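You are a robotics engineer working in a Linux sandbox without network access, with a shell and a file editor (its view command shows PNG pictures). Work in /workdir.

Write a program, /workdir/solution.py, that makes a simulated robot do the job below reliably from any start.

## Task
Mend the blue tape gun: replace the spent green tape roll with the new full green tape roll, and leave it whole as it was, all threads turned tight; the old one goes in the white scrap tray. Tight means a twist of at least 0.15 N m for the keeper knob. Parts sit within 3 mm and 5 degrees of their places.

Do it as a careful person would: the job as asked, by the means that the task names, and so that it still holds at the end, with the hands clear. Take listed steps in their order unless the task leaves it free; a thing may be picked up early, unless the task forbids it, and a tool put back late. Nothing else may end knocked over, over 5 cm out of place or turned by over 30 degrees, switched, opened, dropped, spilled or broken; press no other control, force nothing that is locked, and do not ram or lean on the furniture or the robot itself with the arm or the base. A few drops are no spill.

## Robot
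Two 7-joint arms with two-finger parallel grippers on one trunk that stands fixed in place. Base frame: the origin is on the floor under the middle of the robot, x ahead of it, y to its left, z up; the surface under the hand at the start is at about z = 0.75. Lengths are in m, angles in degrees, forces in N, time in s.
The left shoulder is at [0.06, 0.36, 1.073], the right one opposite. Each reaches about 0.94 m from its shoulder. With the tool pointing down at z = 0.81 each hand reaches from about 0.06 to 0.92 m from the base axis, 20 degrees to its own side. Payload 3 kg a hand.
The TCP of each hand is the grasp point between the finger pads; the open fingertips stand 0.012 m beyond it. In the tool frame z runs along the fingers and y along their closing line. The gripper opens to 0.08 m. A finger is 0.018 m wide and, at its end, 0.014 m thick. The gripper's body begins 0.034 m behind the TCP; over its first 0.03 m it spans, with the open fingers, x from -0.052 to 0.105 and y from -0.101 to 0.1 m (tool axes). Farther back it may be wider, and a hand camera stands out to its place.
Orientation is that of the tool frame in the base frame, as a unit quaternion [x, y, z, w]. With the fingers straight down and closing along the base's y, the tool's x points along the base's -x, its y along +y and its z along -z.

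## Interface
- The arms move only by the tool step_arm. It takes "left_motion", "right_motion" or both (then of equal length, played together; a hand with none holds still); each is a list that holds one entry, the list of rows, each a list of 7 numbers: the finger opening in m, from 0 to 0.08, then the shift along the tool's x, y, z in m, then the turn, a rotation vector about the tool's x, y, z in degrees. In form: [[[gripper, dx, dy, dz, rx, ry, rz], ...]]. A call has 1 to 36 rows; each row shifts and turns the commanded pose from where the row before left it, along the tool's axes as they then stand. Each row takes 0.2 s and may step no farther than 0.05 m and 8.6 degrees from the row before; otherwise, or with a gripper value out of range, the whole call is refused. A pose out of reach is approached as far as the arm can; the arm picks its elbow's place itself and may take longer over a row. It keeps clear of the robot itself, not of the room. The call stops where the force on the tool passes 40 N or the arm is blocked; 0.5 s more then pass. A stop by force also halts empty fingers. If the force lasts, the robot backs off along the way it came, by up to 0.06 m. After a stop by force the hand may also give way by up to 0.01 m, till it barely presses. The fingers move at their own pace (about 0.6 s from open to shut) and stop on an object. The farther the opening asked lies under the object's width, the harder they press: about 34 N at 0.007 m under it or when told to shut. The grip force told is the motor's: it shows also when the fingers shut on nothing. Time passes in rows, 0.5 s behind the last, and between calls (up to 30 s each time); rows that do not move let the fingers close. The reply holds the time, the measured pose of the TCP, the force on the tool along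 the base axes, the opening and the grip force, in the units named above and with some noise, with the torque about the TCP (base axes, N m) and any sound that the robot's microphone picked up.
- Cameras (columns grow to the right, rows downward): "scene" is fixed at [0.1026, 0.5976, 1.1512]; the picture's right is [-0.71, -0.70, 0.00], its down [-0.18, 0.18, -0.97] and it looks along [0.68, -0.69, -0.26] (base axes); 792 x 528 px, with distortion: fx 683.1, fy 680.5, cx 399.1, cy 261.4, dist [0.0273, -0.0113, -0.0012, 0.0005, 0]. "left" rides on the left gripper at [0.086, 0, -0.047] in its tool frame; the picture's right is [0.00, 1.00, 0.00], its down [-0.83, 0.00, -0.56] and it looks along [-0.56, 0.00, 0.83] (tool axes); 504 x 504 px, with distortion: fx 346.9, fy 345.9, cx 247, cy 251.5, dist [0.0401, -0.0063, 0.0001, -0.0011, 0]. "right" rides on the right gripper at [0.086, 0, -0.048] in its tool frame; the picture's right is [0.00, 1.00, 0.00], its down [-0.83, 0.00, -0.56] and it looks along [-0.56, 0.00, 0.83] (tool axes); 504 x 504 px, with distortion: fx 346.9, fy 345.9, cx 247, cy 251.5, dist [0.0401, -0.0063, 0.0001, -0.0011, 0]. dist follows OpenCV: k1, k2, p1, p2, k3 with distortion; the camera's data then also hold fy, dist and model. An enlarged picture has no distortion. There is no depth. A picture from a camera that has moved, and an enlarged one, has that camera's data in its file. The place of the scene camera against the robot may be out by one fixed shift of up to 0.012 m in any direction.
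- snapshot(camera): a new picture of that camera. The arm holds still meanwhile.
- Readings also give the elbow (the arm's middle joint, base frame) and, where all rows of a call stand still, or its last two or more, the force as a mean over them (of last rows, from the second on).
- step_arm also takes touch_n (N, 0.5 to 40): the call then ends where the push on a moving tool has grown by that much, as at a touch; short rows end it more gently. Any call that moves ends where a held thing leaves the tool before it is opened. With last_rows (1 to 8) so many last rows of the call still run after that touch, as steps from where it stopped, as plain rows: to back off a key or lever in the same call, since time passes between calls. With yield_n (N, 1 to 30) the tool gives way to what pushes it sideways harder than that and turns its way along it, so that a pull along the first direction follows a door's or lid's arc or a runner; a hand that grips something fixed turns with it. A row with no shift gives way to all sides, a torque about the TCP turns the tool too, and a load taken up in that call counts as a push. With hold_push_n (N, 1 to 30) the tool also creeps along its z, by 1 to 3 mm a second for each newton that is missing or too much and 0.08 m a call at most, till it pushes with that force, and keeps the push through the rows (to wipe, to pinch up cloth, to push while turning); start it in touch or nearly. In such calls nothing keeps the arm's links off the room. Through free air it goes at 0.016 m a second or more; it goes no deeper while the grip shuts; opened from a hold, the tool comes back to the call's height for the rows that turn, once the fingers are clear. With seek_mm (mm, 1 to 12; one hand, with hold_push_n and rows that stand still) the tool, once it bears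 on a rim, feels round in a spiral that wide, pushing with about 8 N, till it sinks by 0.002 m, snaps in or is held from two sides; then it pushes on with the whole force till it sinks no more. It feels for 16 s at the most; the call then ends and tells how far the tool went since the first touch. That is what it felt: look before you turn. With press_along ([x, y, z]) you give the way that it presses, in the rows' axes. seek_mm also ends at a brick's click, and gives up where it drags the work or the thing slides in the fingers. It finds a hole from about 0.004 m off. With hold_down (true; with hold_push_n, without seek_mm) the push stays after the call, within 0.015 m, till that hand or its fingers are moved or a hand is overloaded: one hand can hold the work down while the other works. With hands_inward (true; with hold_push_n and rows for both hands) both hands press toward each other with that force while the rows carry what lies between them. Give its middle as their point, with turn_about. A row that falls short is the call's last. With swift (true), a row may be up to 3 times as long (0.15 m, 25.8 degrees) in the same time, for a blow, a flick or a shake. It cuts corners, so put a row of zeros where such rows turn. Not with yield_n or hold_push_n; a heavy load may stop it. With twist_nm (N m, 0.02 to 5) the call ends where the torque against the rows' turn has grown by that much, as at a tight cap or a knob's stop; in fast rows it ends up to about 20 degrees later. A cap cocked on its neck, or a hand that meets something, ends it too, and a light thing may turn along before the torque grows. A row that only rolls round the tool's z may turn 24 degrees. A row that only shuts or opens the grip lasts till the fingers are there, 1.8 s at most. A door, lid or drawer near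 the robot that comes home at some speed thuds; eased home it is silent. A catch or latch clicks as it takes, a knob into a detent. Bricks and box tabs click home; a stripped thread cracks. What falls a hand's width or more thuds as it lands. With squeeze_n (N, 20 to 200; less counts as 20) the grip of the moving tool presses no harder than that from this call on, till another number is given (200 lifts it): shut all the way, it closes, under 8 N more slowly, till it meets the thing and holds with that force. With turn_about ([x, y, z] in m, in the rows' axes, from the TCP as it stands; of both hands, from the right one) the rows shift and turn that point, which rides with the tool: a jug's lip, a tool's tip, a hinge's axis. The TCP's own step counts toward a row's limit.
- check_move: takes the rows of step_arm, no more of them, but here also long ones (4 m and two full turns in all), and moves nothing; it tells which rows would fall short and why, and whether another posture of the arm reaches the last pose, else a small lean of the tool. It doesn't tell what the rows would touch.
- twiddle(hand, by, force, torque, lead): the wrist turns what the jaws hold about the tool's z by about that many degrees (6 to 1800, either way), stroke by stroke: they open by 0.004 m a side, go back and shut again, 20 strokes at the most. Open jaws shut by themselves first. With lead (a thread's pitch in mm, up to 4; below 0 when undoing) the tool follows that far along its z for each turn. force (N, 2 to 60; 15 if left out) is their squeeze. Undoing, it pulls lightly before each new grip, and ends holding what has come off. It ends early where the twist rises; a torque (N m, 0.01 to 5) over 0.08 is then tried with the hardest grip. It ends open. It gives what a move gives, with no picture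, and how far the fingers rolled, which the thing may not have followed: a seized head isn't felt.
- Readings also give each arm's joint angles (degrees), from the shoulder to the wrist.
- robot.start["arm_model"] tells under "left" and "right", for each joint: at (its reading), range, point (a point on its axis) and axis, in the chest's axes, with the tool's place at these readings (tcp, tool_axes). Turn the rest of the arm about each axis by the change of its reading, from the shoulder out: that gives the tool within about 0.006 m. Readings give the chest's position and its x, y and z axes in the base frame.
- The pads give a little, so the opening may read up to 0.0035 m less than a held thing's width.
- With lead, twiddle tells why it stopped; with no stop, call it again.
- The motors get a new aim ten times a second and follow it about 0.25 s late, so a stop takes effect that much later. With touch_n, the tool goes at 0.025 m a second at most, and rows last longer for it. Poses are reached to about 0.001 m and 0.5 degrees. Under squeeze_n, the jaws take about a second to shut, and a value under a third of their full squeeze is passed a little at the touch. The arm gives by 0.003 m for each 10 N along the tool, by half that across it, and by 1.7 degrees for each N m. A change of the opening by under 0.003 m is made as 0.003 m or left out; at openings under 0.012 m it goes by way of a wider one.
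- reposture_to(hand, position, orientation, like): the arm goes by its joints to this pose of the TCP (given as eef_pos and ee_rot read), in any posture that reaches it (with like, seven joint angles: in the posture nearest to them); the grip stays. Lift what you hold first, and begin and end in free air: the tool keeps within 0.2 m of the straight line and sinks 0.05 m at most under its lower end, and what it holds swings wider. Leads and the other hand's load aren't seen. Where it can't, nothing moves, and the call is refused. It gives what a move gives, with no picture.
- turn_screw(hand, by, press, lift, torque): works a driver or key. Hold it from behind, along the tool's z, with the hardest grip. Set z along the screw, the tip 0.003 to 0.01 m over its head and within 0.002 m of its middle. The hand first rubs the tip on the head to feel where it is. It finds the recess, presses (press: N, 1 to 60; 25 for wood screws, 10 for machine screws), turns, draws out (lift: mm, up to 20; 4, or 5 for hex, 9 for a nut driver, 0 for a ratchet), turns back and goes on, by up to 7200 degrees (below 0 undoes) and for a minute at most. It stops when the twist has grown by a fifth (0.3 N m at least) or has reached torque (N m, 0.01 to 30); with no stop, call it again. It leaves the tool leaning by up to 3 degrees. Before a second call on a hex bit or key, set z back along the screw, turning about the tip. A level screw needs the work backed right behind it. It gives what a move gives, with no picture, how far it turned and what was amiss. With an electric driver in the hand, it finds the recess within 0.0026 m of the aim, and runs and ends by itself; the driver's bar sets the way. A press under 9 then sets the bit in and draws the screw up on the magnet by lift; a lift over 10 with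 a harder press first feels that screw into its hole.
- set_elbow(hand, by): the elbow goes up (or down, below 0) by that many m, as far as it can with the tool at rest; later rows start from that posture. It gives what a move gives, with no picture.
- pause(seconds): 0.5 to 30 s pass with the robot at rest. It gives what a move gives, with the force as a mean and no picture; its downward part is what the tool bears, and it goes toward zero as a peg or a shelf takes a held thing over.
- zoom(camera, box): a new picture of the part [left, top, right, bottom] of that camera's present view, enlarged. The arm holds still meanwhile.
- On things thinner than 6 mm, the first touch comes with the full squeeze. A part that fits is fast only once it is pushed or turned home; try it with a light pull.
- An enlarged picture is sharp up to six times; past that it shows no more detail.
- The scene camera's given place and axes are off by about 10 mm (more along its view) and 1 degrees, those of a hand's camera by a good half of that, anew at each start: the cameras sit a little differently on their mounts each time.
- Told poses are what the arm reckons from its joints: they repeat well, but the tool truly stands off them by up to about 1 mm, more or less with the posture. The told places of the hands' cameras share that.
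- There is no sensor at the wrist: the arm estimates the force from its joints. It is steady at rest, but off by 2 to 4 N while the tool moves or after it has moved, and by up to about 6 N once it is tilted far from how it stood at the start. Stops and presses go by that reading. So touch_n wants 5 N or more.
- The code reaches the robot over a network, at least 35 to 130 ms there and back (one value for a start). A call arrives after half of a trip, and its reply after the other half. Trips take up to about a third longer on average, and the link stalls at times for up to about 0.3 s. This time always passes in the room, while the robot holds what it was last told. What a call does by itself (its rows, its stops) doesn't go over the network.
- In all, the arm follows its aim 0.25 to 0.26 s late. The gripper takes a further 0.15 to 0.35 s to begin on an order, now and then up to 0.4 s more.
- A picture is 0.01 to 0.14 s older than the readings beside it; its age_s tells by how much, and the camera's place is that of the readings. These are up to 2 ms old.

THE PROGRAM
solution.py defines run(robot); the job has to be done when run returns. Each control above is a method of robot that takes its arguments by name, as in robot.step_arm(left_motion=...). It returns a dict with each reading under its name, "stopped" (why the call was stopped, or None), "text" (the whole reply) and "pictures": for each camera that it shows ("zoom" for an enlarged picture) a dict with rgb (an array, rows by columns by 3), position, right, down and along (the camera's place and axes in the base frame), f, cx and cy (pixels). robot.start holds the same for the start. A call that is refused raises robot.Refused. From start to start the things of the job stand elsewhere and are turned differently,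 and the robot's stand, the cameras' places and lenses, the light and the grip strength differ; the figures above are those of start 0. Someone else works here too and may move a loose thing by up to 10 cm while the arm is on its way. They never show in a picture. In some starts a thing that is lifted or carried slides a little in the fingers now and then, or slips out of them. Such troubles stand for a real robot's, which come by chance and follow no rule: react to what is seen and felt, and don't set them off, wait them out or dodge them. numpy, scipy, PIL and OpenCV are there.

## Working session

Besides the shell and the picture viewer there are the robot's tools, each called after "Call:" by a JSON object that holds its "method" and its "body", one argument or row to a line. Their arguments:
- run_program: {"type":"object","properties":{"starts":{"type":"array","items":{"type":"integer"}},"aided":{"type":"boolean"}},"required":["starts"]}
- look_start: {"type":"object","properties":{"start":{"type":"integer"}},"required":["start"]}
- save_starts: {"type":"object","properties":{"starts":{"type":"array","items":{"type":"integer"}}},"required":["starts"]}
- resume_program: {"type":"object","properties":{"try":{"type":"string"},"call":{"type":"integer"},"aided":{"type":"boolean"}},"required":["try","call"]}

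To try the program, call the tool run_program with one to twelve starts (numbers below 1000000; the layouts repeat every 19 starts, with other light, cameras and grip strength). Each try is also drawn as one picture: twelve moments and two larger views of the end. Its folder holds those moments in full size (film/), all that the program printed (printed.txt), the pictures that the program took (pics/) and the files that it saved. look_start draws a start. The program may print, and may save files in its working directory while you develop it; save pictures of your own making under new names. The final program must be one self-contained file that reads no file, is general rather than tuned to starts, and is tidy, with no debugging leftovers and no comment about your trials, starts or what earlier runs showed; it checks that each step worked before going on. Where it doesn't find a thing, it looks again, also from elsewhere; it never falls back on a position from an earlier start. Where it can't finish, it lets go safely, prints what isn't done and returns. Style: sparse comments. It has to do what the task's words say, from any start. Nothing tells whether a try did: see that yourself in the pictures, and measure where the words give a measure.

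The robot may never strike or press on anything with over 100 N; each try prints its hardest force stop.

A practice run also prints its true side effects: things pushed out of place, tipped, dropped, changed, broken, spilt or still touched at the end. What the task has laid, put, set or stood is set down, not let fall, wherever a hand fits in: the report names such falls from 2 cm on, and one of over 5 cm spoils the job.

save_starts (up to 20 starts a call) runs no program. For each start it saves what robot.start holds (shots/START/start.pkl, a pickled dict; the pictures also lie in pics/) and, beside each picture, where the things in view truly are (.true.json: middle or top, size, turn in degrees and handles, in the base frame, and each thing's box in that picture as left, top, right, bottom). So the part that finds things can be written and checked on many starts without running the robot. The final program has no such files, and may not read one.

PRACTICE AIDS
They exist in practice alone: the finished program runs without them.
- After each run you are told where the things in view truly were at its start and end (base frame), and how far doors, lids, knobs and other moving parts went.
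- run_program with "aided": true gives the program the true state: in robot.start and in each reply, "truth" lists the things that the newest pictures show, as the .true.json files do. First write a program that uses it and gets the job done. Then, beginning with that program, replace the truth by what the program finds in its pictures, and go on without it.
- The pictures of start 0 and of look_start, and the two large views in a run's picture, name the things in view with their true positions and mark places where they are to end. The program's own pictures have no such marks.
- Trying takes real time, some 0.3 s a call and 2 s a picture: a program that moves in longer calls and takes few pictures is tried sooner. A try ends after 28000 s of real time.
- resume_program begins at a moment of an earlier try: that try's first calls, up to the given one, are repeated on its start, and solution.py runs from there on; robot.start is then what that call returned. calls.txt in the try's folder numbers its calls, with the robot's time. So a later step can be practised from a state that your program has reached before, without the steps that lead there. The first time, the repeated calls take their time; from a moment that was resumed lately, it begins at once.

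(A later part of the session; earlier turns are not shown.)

View /workdir/runs/009_start19/film.png

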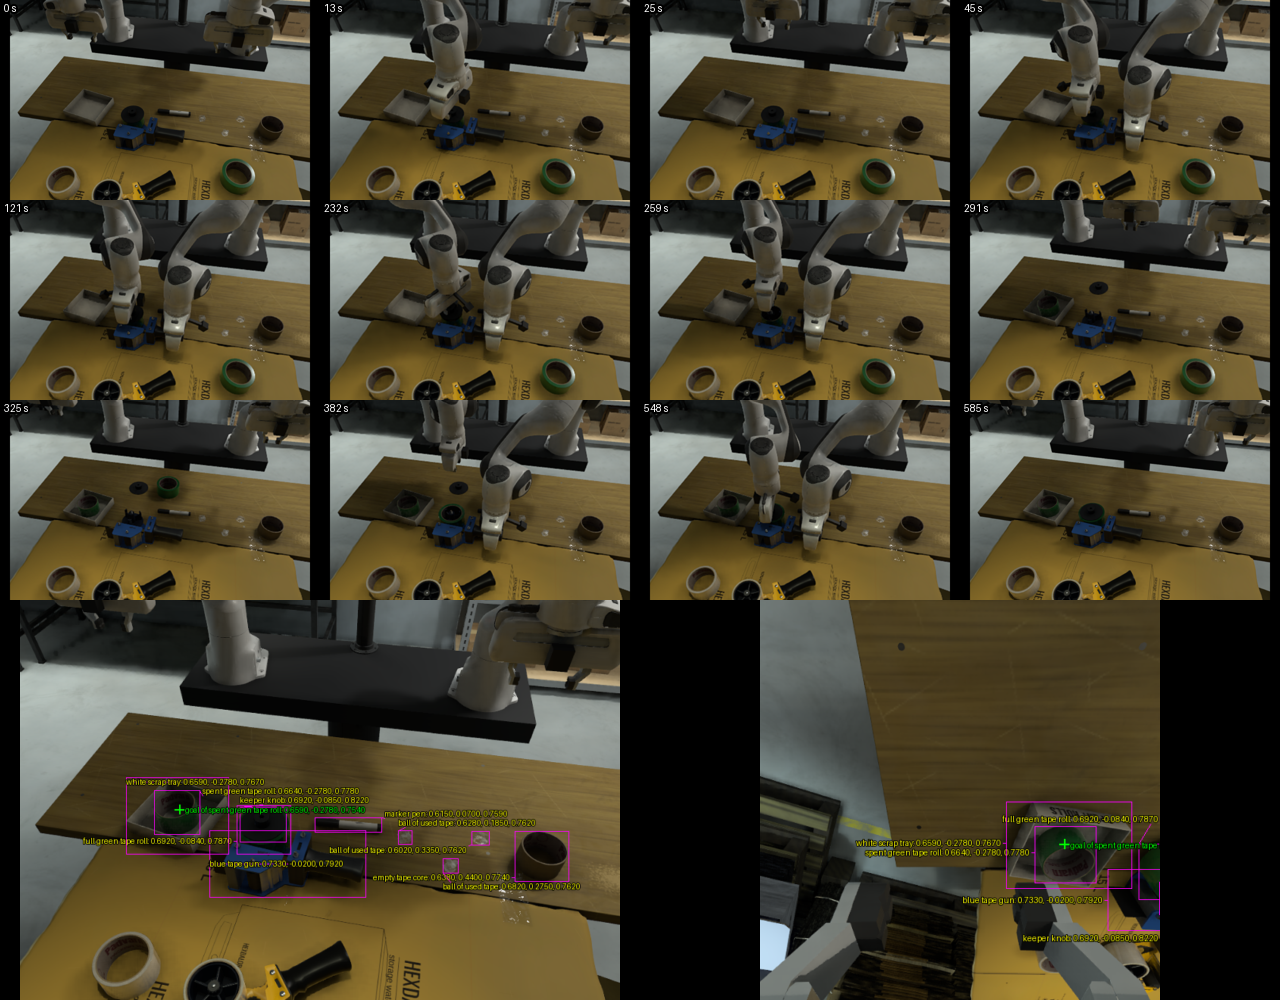

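```bash
cd /workdir && cat build.sh && cat src/head.py src/vision.py
```

```text
#!/bin/sh
cd /workdir
cat src/head.py src/vision.py src/things.py src/motion.py src/job.py > final.py
if [ "$1" = final ]; then cp final.py solution.py; else cat final.py src/dev.py $2 > solution.py; fi
python -m py_compile solution.py && wc -l solution.py
from dataclasses import dataclass

import cv2
import numpy as np
from scipy.optimize import least_squares
from scipy.spatial.transform import Rotation as Rot

TABLE = 0.75
UP = np.array([0.0, 0.0, 1.0])


def at(xy, z):
    return np.array([xy[0], xy[1], z], float)


def heading(deg):
    return np.array([np.cos(np.radians(deg)), np.sin(np.radians(deg))])


def bearing(v):
    return np.degrees(np.arctan2(v[1], v[0]))


def wrap(deg, about=0.0, period=360.0):
    return (deg - about + period / 2) % period - period / 2 + about


def apart(a, b):
    return float(np.hypot(a[0] - b[0], a[1] - b[1]))


def ramp(x, low, high):
    return np.clip((x - low) / (high - low), 0, 1)


# ---------------------------------------------------------------- pictures

FEATURES = {
    "chroma": lambda r, g, b: np.maximum(np.maximum(r, g), b) - np.minimum(np.minimum(r, g), b),
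    "greener": lambda r, g, b: g - r,
    "redder": lambda r, g, b: r - g,
    "warmer": lambda r, g, b: r - b,
    "bluer": lambda r, g, b: b - r,
    "red": lambda r, g, b: r,
    "green": lambda r, g, b: ramp((g - np.maximum(r, b)) / (g + 10), 0.05, 0.2),
    "blue": lambda r, g, b: ramp((b - np.maximum(r, g)) / (b + 10), 0.08, 0.25),
    "grey": lambda r, g, b: ramp(FEATURES["chroma"](r, g, b) / (np.maximum(np.maximum(r, g), b) + 25), 0.27, 0.15),
    "pale": lambda r, g, b: FEATURES["grey"](r, g, b) * ramp(g / np.median(g), 0.25, 0.5),
}


class View:
    """One picture of a hand camera; mount corrects the camera's told place and axes."""

    def __init__(self, picture, mount):
        self.channels = cv2.split(cv2.GaussianBlur(picture["rgb"].astype(np.float32), (0, 0), 0.9))
        self.told = np.array(picture["position"], float), np.array([picture[k] for k in ("right", "down", "along")]).T
        self.focal = np.array([picture["f"], picture.get("fy", picture["f"])])
        self.middle = np.array([picture["cx"], picture["cy"]])
        self.dist = np.array(picture.get("dist", np.zeros(5)), float)
        self.origin, self.axes = self.pose(mount)
        self.hidden = np.zeros(self.channels[0].shape, np.uint8)
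        self.maps = {}

    def hide(self, points, margin):
        outline = cv2.convexHull(self.project(points).astype(np.int32))
        cv2.fillConvexPoly(self.hidden, outline, 1)
        cv2.polylines(self.hidden, [outline], True, 1, 2 * margin)

    def pose(self, mount):
        origin, axes = self.told
        return origin + axes @ mount[:3], axes @ Rot.from_rotvec(mount[3:]).as_matrix()

    def project(self, points):
        d = (points - self.origin) @ self.axes
        depth = np.maximum(d[..., 2], 1e-3)
        x, y = np.clip(d[..., 0] / depth, -1.5, 1.5), np.clip(d[..., 1] / depth, -1.5, 1.5)
        k1, k2, p1, p2, k3 = self.dist
        rr = x * x + y * y
        gain = 1 + rr * (k1 + rr * (k2 + rr * k3))
        u = x * gain + 2 * p1 * x * y + p2 * (rr + 2 * x * x)
        v = y * gain + 2 * p2 * x * y + p1 * (rr + 2 * y * y)
        return np.stack([u, v], -1) * self.focal + self.middle

    def sample(self, feature, points):
        """The feature at these points of the room, NaN where they are out of sight."""
        if feature not in self.maps:
            self.maps[feature] = np.where(self.hidden, np.nan, FEATURES[feature](*self.channels)).astype(np.float32)
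        where = self.project(points).astype(np.float32)
        return cv2.remap(self.maps[feature], where, None, cv2.INTER_LINEAR, borderValue=np.nan)


# ---------------------------------------------------------------- shapes seen from above

CELL = 0.002


def grid(centre, half):
    n = int(half / CELL)
    steps = np.arange(-n, n + 1) * CELL
    return np.meshgrid(centre[0] + steps, centre[1] + steps, indexing="ij")


def band(inner, outer):
    return lambda a, s: (np.hypot(a, s) >= inner) & (np.hypot(a, s) <= outer)


def box(a0, a1, s0, s1):
    return lambda a, s: (a >= a0) & (a <= a1) & (s >= s0) & (s <= s1)


def frame(inner, outer):
    return lambda a, s: (np.maximum(abs(a), abs(s)) >= inner) & (np.maximum(abs(a), abs(s)) <= outer)


def match(view, patches, near, half, yaws=(0.0,), size=0.07):
    """Best (score, xy, yaw) for patches of (feature, height, outline, weight) laid over the picture."""
    x, y = grid(near, half + size)
    layers = {}
    for feature, z, _, _ in patches:
        if (feature, z) not in layers:
            value = view.sample(feature, np.dstack([x, y, np.full_like(x, z)]))
            layers[feature, z] = np.nan_to_num(value, nan=0.3)
    u, v = grid((0, 0), size)
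    far = np.hypot(x - near[0], y - near[1]) > half
    best = (-np.inf, None, None)
    for yaw in yaws:
        cos, sin = heading(yaw)
        kernels = dict.fromkeys(layers, 0)
        for feature, z, outline, weight in patches:
            inside = outline(u * cos + v * sin, v * cos - u * sin)
            kernels[feature, z] = kernels[feature, z] + inside * np.float32(weight / inside.sum())
        score = sum(cv2.filter2D(layers[key], -1, kernels[key]) for key in layers)
        score[far] = -np.inf
        peak = np.unravel_index(score.argmax(), score.shape)
        if score[peak] > best[0]:
            best = (float(score[peak]), np.array([x[peak], y[peak]]), float(yaw))
    return best


# ---------------------------------------------------------------- round edges

SPOKES = np.array([at(heading(a), 0) for a in range(0, 360, 2)])
STEP = 0.00025


class Rim:
    """Outline of an upright cylinder, where the feature rises outward; it reaches drop below its top."""

    def __init__(self, feature, radius, drop=0.0):
        self.feature, self.radius, self.drop = feature, radius, drop

    def slopes(self, view, centre, tilt, reach):
        out, axis = tilt.apply(SPOKES), tilt.apply(UP)
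        facing = np.sum((view.origin - centre) * out, 1) > self.radius
        lift = -self.drop * facing
        offsets = np.arange(-round(reach / STEP), round(reach / STEP) + 1) * STEP
        points = centre + lift[:, None, None] * axis + (self.radius + offsets)[None, :, None] * out[:, None]
        value = cv2.GaussianBlur(view.sample(self.feature, points), (7, 3), 1.5, sigmaY=0.8)
        slope = np.nan_to_num(np.gradient(value, axis=1)).clip(0)
        return slope / max(np.percentile(slope.max(1), 80), 0.8), points, lift


class Sighting:
    """Edge points of coaxial rims in one view, as rays in the camera's axes."""

    def __init__(self, view, rims, centre, tilt, reach, swell):
        self.view = view
        traces = [rim.slopes(view, centre, tilt, 1.5 * reach + swell + 0.003) for rim in rims]
        slope, points, lift = (np.concatenate(part) for part in zip(*traces))
        spokes = np.tile(SPOKES[:, :2], (len(rims), 1))
        middle, rows = slope.shape[1] // 2, np.arange(len(slope))
        shifts, swells = (np.arange(-round(v / 0.0005), round(v / 0.0005) + 1) * 0.0005 for v in (reach, swell))
        trials = np.stack(np.meshgrid(shifts, shifts, swells), -1).reshape(-1, 3)
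        columns = middle + np.round((trials[:, :2] @ spokes.T + trials[:, 2:]) / STEP).astype(np.int16)
        column = columns[np.minimum(slope, 0.6)[rows, columns].sum(1).argmax()]
        window = column[:, None] + np.arange(-5, 6)
        best = slope[rows[:, None], window].argmax(1)
        peak = window[rows, best]
        before, top, after = (slope[rows, peak + k] for k in (-1, 0, 1))
        keep = (top > 0.25) & (best > 0) & (best < 10)
        nudge = 0.5 * (after - before) / np.maximum(2 * top - before - after, 1e-6)
        edge = points[rows, peak] + nudge[:, None] * (points[:, 1] - points[:, 0])
        self.rays = ((edge - view.origin) @ view.axes)[keep]
        self.lift, self.radius = lift[keep], np.repeat([rim.radius for rim in rims], len(SPOKES))[keep]
        self.spokes = len(slope)

    def errors(self, centre, tilt, mount=None):
        origin, axes = (self.view.origin, self.view.axes) if mount is None else self.view.pose(mount)
        eye, rays = tilt.inv().apply(origin - centre), tilt.inv().apply(self.rays @ axes.T)
        hits = eye[:2] + rays[:, :2] * ((self.lift - eye[2]) / rays[:, 2])[:, None]
        return np.hypot(*hits.T) - self.radius


def solve(residuals, start):
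    return least_squares(lambda p: residuals(p) * 1e3, start, x_scale=0.001, loss="soft_l1", f_scale=0.25).x


LEVEL, LOOSE, TILTING = np.eye(5)[:2], np.eye(5)[:3], np.eye(5)


class Circle:
    """Rims fitted in one view. Free holds the ways they may move: shifts along, then tilts about the base axes."""

    def __init__(self, view, rims, centre, free=LOOSE, reach=0.005, tilt=(0.0, 0.0)):
        start, moved = np.r_[centre, np.radians(tilt) * 0.045], np.zeros(len(free))

        def pose(values):
            state = start + values @ free
            return state[:3], Rot.from_rotvec(at(state[3:], 0) / 0.045)

        for span in (reach, 0.0015, 0.001):
            self.sighting = Sighting(view, rims, *pose(moved), span, 0.7 * span if len(free) > 2 else 0.0)
            if len(self.sighting.rays) < 25:
                break
            moved = solve(lambda p: self.sighting.errors(*pose(p)), moved)
        self.centre, self.tilt = pose(moved)
        self.xy, self.z, self.slant = self.centre[:2], self.centre[2], np.degrees(self.tilt.magnitude())
        self.share = np.sum(abs(self.sighting.errors(self.centre, self.tilt)) < 0.0006) / self.sighting.spokes


def calibrate(sightings, centre):
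    """The camera's true seat on the hand, from views of one level circle of known height."""
    def misfit(p):
        return np.concatenate([s.errors(at(p[6:], centre[2]), Rot.identity(), p[:6]) for s in sightings])

    p = solve(lambda p: np.r_[misfit(p), p[:3] * 0.05, p[3:6] * 0.03], np.r_[np.zeros(6), centre[:2]])
    return p[:6], p[6:], float(np.median(abs(misfit(p))))
```

```bash
cd /workdir && cat src/things.py src/motion.py
```

```text
# ---------------------------------------------------------------- the things of the job

WIDTH = 0.048                   # of a roll
FLANGE_Z = TABLE + 0.013        # the gun lies on its side, hub upward
ROLL_Z = FLANGE_Z + WIDTH
DISC_Z = TABLE + 0.064          # top of the knob's disc when tight
THREAD = 0.0076                 # how far the knob travels on its thread
PITCH = 1.25                    # mm
HANDLE = (0.0445, 0.175)        # where to hold the gun, in its own axes from the hub
PLATE_Z, HANDLE_Z = TABLE + 0.068, TABLE + 0.037


@dataclass(eq=False)
class Part:
    """A round part. Its place is the middle of its top face (of the disc, for the knob)."""
    name: str
    patches: list
    rims: list
    height: float               # of that face over what the part stands on
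    arm_out: float              # the grip's distance from the axis
    grip_up: float              # the grip's height over that face
    thick: float                # between the pads
    opening: float
    yaws: tuple = (0.0,)

    def find(self, view, near, half, top=None, free=LOOSE):
        top = TABLE + self.height if top is None else top
        patches = [(feature, top - drop, outline, weight) for feature, drop, outline, weight in self.patches]
        score, xy, _ = match(view, patches, near, half, self.yaws)
        circle = Circle(view, self.rims, at(xy, top), free, 0.007)
        return circle if score > 0.3 and circle.share > 0.35 and abs(circle.z - top) < 0.03 else None


def near_side(outline):
    return lambda a, s: outline(a, s) & (a > 0.6 * abs(s))


KNOB = Part("keeper knob",
            [("grey", 0, band(0, 0.042), 1), ("grey", 0, band(0.046, 0.056), -1)],
            [Rim("chroma", 0.0437, 0.0015)],
            height=0.0025, arm_out=0.0, grip_up=0.015, thick=0.0295, opening=0.048)
FULL = Part("full roll",
            [("green", 0, band(0.042, 0.049), 1), ("green", 0, band(0.028, 0.038), -1)],
            [Rim("greener", 0.0402), Rim("redder", 0.0497, WIDTH)],
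            height=WIDTH, arm_out=0.044, grip_up=-0.008, thick=0.013, opening=0.054)
SPENT = Part("spent roll",
             [("green", WIDTH / 2, near_side(band(0.038, 0.045)), 1), ("green", 0, band(0.028, 0.038), -1),
              ("green", WIDTH, near_side(band(0.044, 0.052)), -0.5),
              ("green", 0, lambda a, s: near_side(band(0.043, 0.05))(-a, s), -1)],
             [Rim("red", 0.038), Rim("redder", 0.0412, WIDTH)],
             height=WIDTH, arm_out=0.0395, grip_up=-0.006, thick=0.0045, opening=0.02, yaws=tuple(range(0, 360, 30)))
FLANGE = [Rim("warmer", 0.0425, 0.002)]

GUN = [("blue", PLATE_Z, box(0.066, 0.116, -0.032, 0.04), 0.4),
       ("blue", PLATE_Z, box(0.01, 0.079, 0.075, 0.1), 0.35),
       ("blue", PLATE_Z, box(0.12, 0.13, -0.034, 0.04), -0.2),
       ("blue", PLATE_Z, box(0.06, 0.118, -0.046, -0.036), -0.2),
       ("blue", PLATE_Z, box(0.008, 0.081, 0.104, 0.114), -0.2),
       ("blue", PLATE_Z, box(0.084, 0.094, 0.073, 0.102), -0.15),
       ("grey", HANDLE_Z, box(0.028, 0.061, 0.115, 0.2), 0.25),
       ("grey", HANDLE_Z, lambda a, s: box(0.023, 0.033, 0.12, 0.18)(abs(a - HANDLE[0]), s), -0.25)]
TRAY = [("pale", TABLE + 0.032, frame(0, 0.07), 1), ("pale", TABLE + 0.032, frame(0.076, 0.092), -1)]


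def find_gun(view, near, half):
    """The hub's place and the way from the hub to the roller side, or None."""
    _, xy, yaw = match(view, GUN, near, half, range(-180, 180, 10), 0.21)
    score, xy, yaw = match(view, GUN, xy, 0.012, yaw + np.arange(-6.0, 6.1), 0.21)
    return (xy, yaw) if score > 0.5 else None


def find_tray(view, near, half):
    score, xy, _ = match(view, TRAY, near, half, range(0, 90, 6), 0.14)
    return xy if score > 0.55 else None


def free_spot(view, wish, room):
    """The place nearest to the wish with that much bare table round it, or None."""
    x, y = grid(wish, 0.25)
    floor = np.dstack([x, y, np.full_like(x, TABLE)])
    clutter = sum(view.sample(feature, floor) for feature in ("grey", "green", "blue"))
    bare = cv2.blur(np.nan_to_num(clutter, nan=1.0), (3, 3)) < 0.4
    clear = cv2.distanceTransform(np.pad(bare, 1).astype(np.uint8), cv2.DIST_L2, 5)[1:-1, 1:-1] * CELL
    cost = np.hypot(x - wish[0], y - wish[1]) + 3 * np.maximum(room - clear, 0)
    best = np.unravel_index(cost.argmin(), cost.shape)
    return np.array([x[best], y[best]]) if clear[best] > 0.7 * room else None

# ---------------------------------------------------------------- arms

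DOWN = Rot.from_quat([0, 1, 0, 0])
SHOULDER = {"left": np.array([0.06, 0.36]), "right": np.array([0.06, -0.36])}
REACH = 0.775                   # from the shoulder, with the tool straight down
CLEAR_Z = TABLE + 0.135         # from here up a hand and its load pass over everything


class Failure(Exception):
    pass


def attitude(yaw, lean):
    return Rot.from_rotvec(at(lean, 0), degrees=True) * Rot.from_euler("z", yaw, degrees=True) * DOWN


class Arm:
    """A hand that points down, turned by yaw, and leans outward only where it must to reach."""

    def __init__(self, robot, side):
        self.robot, self.side = robot, side
        self.mount = np.zeros(6)
        self.load, self.offset = None, np.zeros(3)      # the part held, and its place in the tool's axes
        self.note(robot.start)
        self.grip = min(self.gap, 0.08)
        self.sync()

    def note(self, reply):
        self.pos = np.array(reply[self.side + "_eef_pos"], float)
        self.rot = Rot.from_quat(reply[self.side + "_ee_rot"])
        self.gap = reply[self.side + "_finger_gap"]
        self.joints = reply[self.side + "_joint angles"]
        return reply

    def sync(self):
        """Takes the measured pose as the commanded one; the joints tell how far the wrist is wound."""
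        pointing = self.rot.apply(UP)
        axis = np.cross(-UP, pointing)
        sine = max(np.linalg.norm(axis), 1e-9)
        lean = np.degrees(np.arctan2(sine, -pointing[2])) * axis / sine
        level = Rot.from_rotvec(-lean, degrees=True) * self.rot
        wound = self.joints[0] + self.joints[2] - self.joints[6]
        self.aim, self.lean = self.pos.copy(), lean[:2]
        self.yaw = wrap(bearing(-level.apply([1, 0, 0])), wound if self.side == "right" else -wound)

    def play(self, rows, **options):
        for i in range(0, len(rows), 36):
            part = [[float(v) for v in row] for row in rows[i:i + 36]]
            reply = self.note(self.robot.step_arm(**{self.side + "_motion": [part]}, **options))
            cut_short = reply["stopped"] or "out of reach" in reply["text"]
            if cut_short or "hold_push_n" in options:
                self.sync()
            if cut_short:
                return False
        return True

    def move(self, pos=None, yaw=None, lean=None, speed=0.24, **options):
        pos = self.aim if pos is None else np.array(pos, float)
        yaw = self.yaw if yaw is None else yaw
        lean = self.lean if lean is None else np.array(lean, float)
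        count = max(np.linalg.norm(pos - self.aim) / (0.2 * speed),
                    (abs(yaw - self.yaw) + np.linalg.norm(lean - self.lean)) / 8.4)
        steps = np.ones(max(1, int(np.ceil(count))))
        if count > 2 and "touch_n" not in options:
            steps = np.r_[1 / 3, 2 / 3, steps[1:], 2 / 3, 1 / 3]
        p0, r0, rows = self.aim, attitude(self.yaw, self.lean), []
        for s in np.cumsum(steps) / steps.sum():
            p = self.aim + s * (pos - self.aim)
            r = attitude(self.yaw + s * (yaw - self.yaw), self.lean + s * (lean - self.lean))
            rows.append([self.grip, *r0.inv().apply(p - p0), *(r0.inv() * r).as_rotvec(degrees=True)])
            p0, r0 = p, r
        self.aim, self.yaw, self.lean = pos, yaw, lean
        return self.play(rows, **options)

    def jaws(self, grip, **options):
        self.grip = min(grip, 0.08)
        self.play([[self.grip, 0, 0, 0, 0, 0, 0]] * 3, **options)

    def twiddle(self, by, force, **options):
        reply = self.note(self.robot.twiddle(hand=self.side, by=by, force=force, lead=PITCH * np.sign(by), **options))
        self.grip = min(self.gap, 0.08)
        self.sync()
        return reply["stopped"] or ""

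    def distance(self, xy):
        return apart(xy, SHOULDER[self.side])

    def lean_for(self, xy):
        out = (xy[:2] - SHOULDER[self.side]) / self.distance(xy)
        return np.clip((self.distance(xy) - REACH) / 0.0032, 0, 26) * np.array([out[1], -out[0]])

    def rise(self):
        return self.aim[2] > CLEAR_Z - 0.002 or self.move(at(self.aim, CLEAR_Z), speed=0.1 if self.load else 0.2)

    def travel(self, pos, yaw=None, grip=None):
        """Goes up, across and down."""
        if apart(pos, self.aim) > 0.012 and not self.rise():
            return False
        self.grip = self.grip if grip is None else grip
        across = pos if apart(pos, self.aim) <= 0.012 else at(pos, max(pos[2], CLEAR_Z))
        arrived = self.move(across, yaw, self.lean_for(pos), speed=0.16 if self.load else 0.24)
        return arrived and (across[2] == pos[2] or self.move(pos))

    def lower(self, z, touch=6):
        """Goes down to z or to a touch; true if nothing was in the way."""
        return self.move(at(self.aim, z), speed=0.04, touch_n=touch) or self.pos[2] < z + 0.0015

    def holds(self, part):
        return abs(self.gap - part.thick) < 0.003

    def look(self, bare=False):
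        """A picture with the fingers and the load masked out, unless bare."""
        view = View(self.robot.snapshot(camera=self.side)["pictures"][self.side], self.mount)
        if bare:
            return view
        margin = 5 if self.mount.any() else 20
        for side in (-1, 1):
            finger = [(x, side * (self.gap / 2 + y), z) for x in (-0.011, 0.011)
                      for y, z in ((-0.001, 0.013), (0.016, 0.013), (-0.001, -0.036), (0.035, -0.036))]
            view.hide(self.pos + self.rot.apply(finger), margin)
        if self.load:
            ring = self.pos + self.rot.apply(self.offset) + 0.053 * SPOKES
            view.hide(np.r_[ring, ring - self.load.height * UP], margin)
        return view

    def inspect(self):
        """Measures how the load sits in the fingers; None if it isn't seen there."""
        view, closing = self.look(bare=True), self.rot.apply([0, 1, 0])[:2]
        free = np.r_[LOOSE, [[0, 0, 0, *closing]]]
        guess = self.pos + self.rot.apply(self.offset)
        fits = [Circle(view, self.load.rims, guess, free, 0.007, tilt * closing) for tilt in (0, -7, 7)]
        best = max(fits, key=lambda fit: fit.share)
        return best if best.share > 0.2 else None
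```

```bash
cd /workdir && cat src/job.py src/dev.py
```

```text
# ---------------------------------------------------------------- the job

TIGHT = 0.3                     # N m
REST = {"left": at((0.48, 0.38), TABLE + 0.3), "right": at((0.42, -0.46), TABLE + 0.3)}
LOOKOUTS = [(0.54, -0.14), (0.54, 0.28), (0.5, -0.4), (0.32, -0.15), (0.32, 0.2), (0.7, -0.2), (0.7, 0.3), (0.5, 0.55)]


class Job:
    def __init__(self, robot):
        self.left, self.right = Arm(robot, "left"), Arm(robot, "right")
        self.hub, self.forward = None, None
        self.seen = {}          # where things were last seen or put
        self.steadied = False

    # ---- getting about and finding things

    def use(self, arm):
        """Gets the other hand out of the way, unless it is steadying the gun."""
        if arm is self.left:
            self.release_gun()
        other = self.right if arm is self.left else self.left
        if not self.steadied and np.linalg.norm(other.aim - REST[other.side]) > 0.01:
            other.travel(REST[other.side], yaw=0.0)
        return arm

    def search(self, name, finder, near=None):
        """Looks down where the thing should be, then from the lookouts all over the table."""
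        if near is not None:
            arm = self.use(self.left if self.right.distance(near) > 0.85 or near[1] > 0.2 else self.right)
            arm.travel(at(near - (0.07, 0), TABLE + 0.25), yaw=0.0)
            found = finder(arm.look(), near, 0.16)
            if found is not None:
                return found
        self.release_gun()
        spots = np.array(LOOKOUTS) + (0.12, 0)
        for spot in spots if near is None else sorted(spots, key=lambda xy: apart(xy, near)):
            arm = self.use(self.left if spot[1] > 0 else self.right)
            arm.travel(at(spot - (0.12, 0), TABLE + 0.33), yaw=0.0)
            found = finder(arm.look(), spot, 0.3)
            if found is not None:
                return found
        raise Failure(f"the {name} is nowhere to be seen")

    def locate(self, part, near=None):
        near = self.seen.get(part, near)
        self.seen[part] = self.search(part.name, lambda *where: part.find(*where, free=LEVEL), near).xy

    def locate_gun(self):
        near = None if self.hub is None else self.on_gun(0.03, 0.03)
        self.hub, self.forward = self.search("blue tape gun", find_gun, near)

    def on_gun(self, ahead, along):
        return self.hub + ahead * heading(self.forward) + along * heading(self.forward + 90)

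    def find_room(self, wish):
        arm = self.use(self.right)
        for shift in ((-0.03, 0), (-0.08, -0.08), (-0.08, 0.08)):
            arm.travel(at(wish + shift, TABLE + 0.3), yaw=0.0)
            spot = free_spot(arm.look(), wish, 0.08)
            if spot is not None:
                return spot
        raise Failure("there is no free place on the table")

    def sight_hub(self, finder):
        """Fits what is on the hub from right above it, and takes that as the hub's place."""
        for _ in range(4):
            self.use(self.right).travel(at(self.hub, CLEAR_Z - 0.01), self.forward + 90, KNOB.opening)
            circle = finder(self.right.look())
            if circle is None:
                before = self.hub
                self.release_gun()
                self.locate_gun()
                if apart(before, self.hub) < 0.006:
                    return None
                continue
            moved, self.hub = apart(circle.xy, self.hub), circle.xy
            if moved < 0.006:
                return circle
        return None

    def sight(self, part, top, free=LOOSE):
        return self.sight_hub(lambda view: part.find(view, self.hub, 0.02, top, free))

    def sight_flange(self):
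        def finder(view):
            circle = Circle(view, FLANGE, at(self.hub, FLANGE_Z), LEVEL, 0.008)
            return circle if circle.share > 0.4 else None
        return self.sight_hub(finder)

    def survey(self):
        """Finds the gun, and learns the right camera's true seat from views of the knob."""
        self.locate_gun()
        for _ in range(4):
            sightings = []
            for shift, up, turn in ((0, 0.155, 0), (0, 0.05, 0), (0.03, 0.085, 75), (0, 0.05, 160), (0, 0.155, 160)):
                self.use(self.right).travel(at(self.on_gun(shift, shift), DISC_Z + up), self.forward + turn, 0.08)
                knob = KNOB.find(self.right.look(), self.hub, 0.03, DISC_Z)
                if knob is not None:
                    sightings.append(knob.sighting)
                    self.hub = knob.xy
            if len(sightings) >= 4:
                mount, hub, misfit = calibrate(sightings, at(self.hub, DISC_Z))
                if misfit < 0.0003:
                    self.right.mount, self.hub = mount, hub
                    return
            self.locate_gun()
        raise Failure("the keeper knob can't be made out on the gun")

    # ---- steadying the gun

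    def steady_gun(self):
        """The left fingers close loosely round the handle, so that the gun can't turn with the knob."""
        for _ in range(3):
            if self.steadied:
                return
            self.locate_gun()
            arm = self.left
            self.right.travel(at(self.on_gun(-0.05, -0.05), TABLE + 0.2))
            arm.travel(at(self.on_gun(*HANDLE), HANDLE_Z + 0.05), self.forward - 90, 0.08)
            if arm.lower(HANDLE_Z + 0.002, touch=8):
                arm.jaws(0.0, squeeze_n=20)
                self.steadied = 0.034 < arm.gap < 0.05
            arm.jaws(arm.gap + 0.003 if self.steadied else 0.08, squeeze_n=200)
            if not self.steadied:
                arm.rise()
        if not self.steadied:
            raise Failure("the gun's handle can't be held")

    def release_gun(self):
        if self.steadied:
            self.steadied = False
            self.left.jaws(0.08)
            self.left.travel(REST["left"], yaw=0.0)

    # ---- picking up and putting down

    def pick(self, arm, part, top=None, yaw=None):
        """Closes in on the part by sight, grips it (a roll by its wall) and lifts it."""
        top = TABLE + part.height if top is None else top
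        side = 1 if arm is self.left else -1
        xy, low = self.seen[part], False
        self.use(arm)
        for _ in range(8):
            if not low:
                turn = bearing(xy - SHOULDER[arm.side]) - 90 * side if yaw is None else yaw
            grip = at(xy - side * part.arm_out * heading(turn + 90), top + part.grip_up)
            arm.travel(grip + (0.04 if low else 0.11) * UP, turn, part.opening)
            found = part.find(arm.look(), xy, 0.02 if low else 0.12, top)
            if found is None and not low:
                return False
            if low and found is not None and apart(found.xy, xy) < 0.003:
                break
            low = found is not None and (not low or apart(found.xy, xy) < 0.01)
            xy = self.seen[part] = xy if found is None else found.xy
        else:
            return False
        grip = at(found.xy - side * part.arm_out * heading(turn + 90), grip[2])
        if arm.move(at(grip, arm.aim[2])) and arm.lower(grip[2]):
            arm.jaws(0.0)
            if arm.holds(part):
                arm.load, arm.offset = part, np.array([0, side * part.arm_out, part.grip_up])
                arm.rise()
                return self.still_holds(arm)
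            arm.jaws(part.opening)
        arm.rise()
        return False

    def still_holds(self, arm):
        if arm.load and not arm.holds(arm.load):
            self.seen[arm.load] = (arm.pos + arm.rot.apply(arm.offset))[:2]
            self.let_go(arm)
        return arm.load is not None

    def let_go(self, arm):
        arm.jaws(arm.gap + 0.016)
        arm.load = None
        arm.rise()

    def carry(self, arm, xy, yaw=None):
        """Brings the load's axis over xy; false if the load was lost on the way."""
        yaw = arm.yaw if yaw is None else yaw
        for _ in range(3):
            if arm.travel(at(xy - attitude(yaw, (0, 0)).apply(arm.offset)[:2], CLEAR_Z), yaw):
                return self.still_holds(arm)
            if not self.still_holds(arm):
                return False
        raise Failure(f"the way with the {arm.load.name} is blocked")

    def set_down(self, arm, floor=TABLE):
        """Lowers the load and lets go once it stands; false, still holding it, if something is in the way."""
        part = arm.load
        standing = floor + part.height + arm.offset[2]
        arm.move(at(arm.aim, standing + 0.03), speed=0.12)
        for touch in (5, 8, 8):
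            if not self.still_holds(arm):
                return False
            arm.lower(standing - 0.012, touch)
            if arm.pos[2] < standing + 0.004:
                break
        if arm.pos[2] > standing + 0.018:
            arm.rise()
            return False
        self.seen[part] = (arm.pos + arm.rot.apply(arm.offset))[:2]
        self.let_go(arm)
        return True

    def put_aside(self, arm, spot, yaw=None):
        for shift in ((0, 0), (-0.06, 0), (-0.06, 0.08)):
            if not arm.load or not self.carry(arm, spot + shift, yaw) or self.set_down(arm):
                return
        raise Failure(f"the {arm.load.name} can't be put down")

    def sits_square(self, arm, limit):
        """Measures the load in the fingers anew; true if it is still upright."""
        held = arm.inspect()
        if held is not None:
            arm.offset = arm.rot.inv().apply(held.centre - arm.pos)
        return held is not None and held.slant < limit

    # ---- the knob

    def grip_knob(self):
        """Puts the open fingers round the knob where it sits on the stud, and tells its height."""
        for _ in range(3):
            knob = self.sight(KNOB, DISC_Z + THREAD / 2)
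            if knob is None:
                return None
            self.steady_gun()
            if apart(self.right.aim, knob.xy) < 0.007:
                self.right.move(at(knob.xy, knob.z + KNOB.grip_up + 0.025))
                if self.right.lower(knob.z + KNOB.grip_up):
                    return knob.z
        return None

    def unscrew(self):
        arm, force, last = self.right, 20, -np.inf
        for _ in range(8):
            height = self.grip_knob()
            if height is None:
                break
            force, last = force if height > last + 0.0007 else min(force + 20, 60), height
            if "come off" in arm.twiddle(-1800, force):
                arm.jaws(0.0)
                arm.load, arm.offset = KNOB, np.array([0, 0, KNOB.grip_up])
                arm.rise()
                self.still_holds(arm)
                return
        raise Failure("the keeper knob doesn't come off")

    def remove_knob(self):
        self.knob_spot = self.find_room(self.on_gun(-0.21, -0.04))
        self.steady_gun()
        self.unscrew()
        self.put_aside(self.right, self.knob_spot, self.forward + 90)

    def set_on_stud(self):
        """Lowers the held knob on to the stud as far as the thread; false if it doesn't get there."""
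        arm = self.right
        if not (self.carry(arm, self.on_gun(-0.1, -0.02), self.forward + 90) and self.sits_square(arm, 3)
                and self.carry(arm, self.hub)):
            return False
        started = DISC_Z + THREAD + arm.offset[2]
        arm.move(at(arm.aim, started + 0.016), speed=0.12)
        arm.lower(started - 0.003)
        if started + 0.0025 < arm.pos[2] < started + 0.012:
            arm.play([[arm.grip, 0, 0, 0, 0, 0, 0]] * 5, hold_push_n=8, seek_mm=5)
        if abs(arm.pos[2] - started) < 0.0025 and arm.holds(KNOB):
            return True
        arm.rise()
        self.still_holds(arm)
        return False

    def tighten(self):
        """Screws the knob down; true if the twist rose with the knob at its old height."""
        arm = self.right
        self.let_go(arm) if apart(arm.offset, (0, 0)) > 0.0015 else None
        for _ in range(8):
            if not arm.load and self.grip_knob() is None:
                return False
            arm.load = None
            if "torque asked" in arm.twiddle(1800, 20, torque=TIGHT):
                knob = self.sight(KNOB, DISC_Z)
                return knob is not None and knob.z < DISC_Z + 0.001
        return False

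    def refit_knob(self):
        arm = self.right
        for _ in range(6):
            self.steady_gun()
            if self.sight(FULL, ROLL_Z) is None:
                raise Failure("the full roll isn't on the hub")
            if not self.pick(arm, KNOB, yaw=self.forward + 90):
                self.locate(KNOB)
                continue
            if self.set_on_stud():
                if self.tighten():
                    return
                if self.sight(KNOB, DISC_Z + THREAD / 2) is not None:
                    self.unscrew()
            self.put_aside(arm, self.knob_spot)
        raise Failure("the keeper knob doesn't go on")

    # ---- the rolls

    def scrap_spent_roll(self):
        arm, yaw = self.right, self.forward + 90
        self.tray = self.search("scrap tray", find_tray, self.on_gun(-0.04, -0.22))
        for _ in range(6):
            on_hub = self.sight(SPENT, ROLL_Z)
            if on_hub is None:
                self.locate(SPENT)
            else:
                self.seen[SPENT] = on_hub.xy
            if not self.pick(arm, SPENT, on_hub and ROLL_Z, yaw):
                continue
            for _ in range(3):
                if not self.carry(arm, self.tray + 0.03 * heading(yaw)):
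                    break
                tray = find_tray(arm.look(), self.tray, 0.12)
                moved, self.tray = (0, self.tray) if tray is None else (apart(tray, self.tray), tray)
                self.sits_square(arm, 90)
                if moved < 0.02 and self.carry(arm, self.tray + 0.008 * heading(yaw - 90)) and self.set_down(arm, TABLE + 0.004):
                    break
            self.put_aside(arm, self.on_gun(-0.21, 0.11))
            self.tray = self.search("scrap tray", find_tray, self.tray)
            roll = SPENT.find(arm.look(), self.tray, 0.05, TABLE + 0.004 + WIDTH)
            if roll is not None and apart(roll.xy, self.tray) < 0.04:
                return
        raise Failure("the spent roll doesn't get into the tray")

    def seat_roll(self):
        """Presses the roll on the hub home with shut fingers, if need be; true once it sits flat on the flange."""
        arm = self.right
        for _ in range(4):
            roll = self.sight(FULL, ROLL_Z, TILTING)
            if roll is None:
                return False
            if roll.z < ROLL_Z + 0.0012 and roll.slant < 2:
                return True
            high = bearing(-roll.tilt.apply(UP)[:2]) if roll.slant > 1 else self.forward + 180
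            arm.travel(at(roll.xy + 0.045 * heading(high), roll.z + 0.035), wrap(high, self.forward + 90, 180), 0.0)
            arm.lower(ROLL_Z + 0.008, touch=20)
            arm.rise()
        return False

    def mount_full_roll(self):
        self.release_gun()
        handover = self.find_room(self.on_gun(-0.21, 0.11))
        self.seen[FULL] = self.search(FULL.name, lambda *where: FULL.find(*where, free=LEVEL), self.on_gun(0.08, 0.38)).xy
        arm = self.right
        for _ in range(10):
            if arm.distance(self.seen[FULL]) > REACH:
                if self.pick(self.left, FULL):
                    self.put_aside(self.left, handover)
                if arm.distance(self.seen[FULL]) > REACH:
                    self.locate(FULL)
                    continue
            if self.sight_flange() is None:
                raise Failure("the hub isn't free")
            if not self.pick(arm, FULL):
                self.locate(FULL)
                continue
            if self.carry(arm, self.hub, self.forward + 90) and self.sits_square(arm, 3) and self.carry(arm, self.hub):
                seated = ROLL_Z + arm.offset[2]
                arm.move(at(arm.aim, seated + WIDTH + 0.004), speed=0.06)
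                arm.lower(seated - 0.004, touch=15)
                if seated - 0.0035 < arm.pos[2] < seated + 0.015:
                    self.let_go(arm)
                    if self.seat_roll():
                        return
                    raise Failure("the full roll doesn't sit on the hub")
                arm.rise()
                self.still_holds(arm)
            self.put_aside(arm, handover)
            self.locate(FULL)
        raise Failure("the full roll doesn't get on to the hub")

    def withdraw(self):
        for arm in (self.right, self.left):
            if arm.load:
                try:
                    self.put_aside(arm, self.on_gun(-0.21, 0.11))
                except Failure:
                    arm.lower(TABLE + 0.01)
                    self.let_go(arm)
        self.right.travel(REST["right"], yaw=0.0)
        self.release_gun()
        self.left.travel(REST["left"], yaw=0.0)


def run(robot):
    job = Job(robot)
    steps = [("find the blue tape gun", job.survey),
             ("take the keeper knob off", job.remove_knob),
             ("put the spent roll in the scrap tray", job.scrap_spent_roll),
             ("put the full roll on the hub", job.mount_full_roll),
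             ("screw the keeper knob on tight", job.refit_knob)]
    try:
        while steps:
            steps[0][1]()
            steps.pop(0)
    except (Failure, robot.Refused) as trouble:
        print(f"Stopped: {trouble}. Not done: {'; '.join(name for name, _ in steps)}.")
    job.withdraw()


# ================= development only
import json as _json, builtins as _b, traceback as _tb, sys as _sys
def _log(*a):
    with open('log.txt', 'a') as f: _b.print(*a, file=f)
np.set_printoptions(precision=4, suppress=True, linewidth=200)
def _where():
    return '/'.join(f.name for f in _tb.extract_stack() if f.name in vars(Job) and f.name not in ('use',))
class _Spy:
    def __init__(s, robot):
        s.r, s.start, s.Refused, s.n, s.last, s.truth = robot, robot.start, robot.Refused, 0, dict(robot.start), {}
    def __getattr__(s, name):
        def call(**kw):
            r = getattr(s.r, name)(**kw); s.n += 1
            for t in r.get('truth') or []:
                if 'centre' in t: s.truth[t['name']] = t
            if name == 'snapshot':
                c = kw['camera']; p = r['pictures'][c]; f = f'd{s.n:03d}_{c}'
                cv2.imwrite(f + '.png', p['rgb'][..., ::-1])
                _json.dump({'cam': {k: (v.tolist() if hasattr(v, 'tolist') else v) for k, v in p.items() if k != 'rgb'}, 'side': c, 'pos': list(s.last[c + '_eef_pos']), 'rot': list(s.last[c + '_ee_rot']), 'gap': s.last[c + '_finger_gap'], 'truth': s.truth, 'extra': {'where': _where(), 'mount': getattr(_JOB[0], c).mount.tolist()}}, open(f + '.json', 'w'), default=lambda v: v.tolist())
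                _log(f'{s.n:3d} look {c} [{_where()}]', ' '.join(f"{n.split()[0]} {t['centre']}{t.get('tilt')}" for n, t in s.truth.items() if n.split()[0] in ('keeper', 'spent', 'full')))
                return r
            s.last.update(r)
            h = kw.get('hand') or ('left' if 'left_motion' in kw else 'right')
            o = {k: v for k, v in kw.items() if 'motion' not in k and k != 'hand'}
            notes = [l[:150] for l in r['text'].split('\n') if not l.startswith(('left_', 'right_', 'chest', 't:')) and 'joints allow' not in l]
            _log(f"{s.n:3d} {h[0]} {name[:4]} t={r['t']}", np.array(r[h + '_eef_pos']), 'F', np.array(r[h + '_contact_force']).round(1), 'Mz', r[h + '_wrist_torque'][2], 'gap', r[h + '_finger_gap'], r[h + '_finger_force'], o or '', notes or '', f'[{_where()}]')
            return r
        return call
_JOB = []
_job_init = Job.__init__
def _init(self, robot): _JOB.append(self); _job_init(self, robot)
Job.__init__ = _init
def _wrap(f, show):
    def g(*a, **k):
        out = f(*a, **k); _log('      ', show(out, a)); return out
    return g
_circle_init = Circle.__init__
def _ci(self, view, rims, *a, **k):
    _circle_init(self, view, rims, *a, **k); _log('         circle', rims[0].feature, self.centre, 'share %.2f slant %.1f' % (self.share, self.slant))
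Circle.__init__ = _ci
match = _wrap(match, lambda o, a: f'  match {a[1][0][0]} {o[0]:.2f} {o[1]} {o[2]}')
calibrate = _wrap(calibrate, lambda o, a: f'calibrate {o}')
free_spot = _wrap(free_spot, lambda o, a: f'free {o} wish {a[1]}')
Job.sits_square = _wrap(Job.sits_square, lambda o, a: f'sits_square {o} {a[1].offset}')
_run = run
def run(robot):
    _run(_Spy(robot))
```

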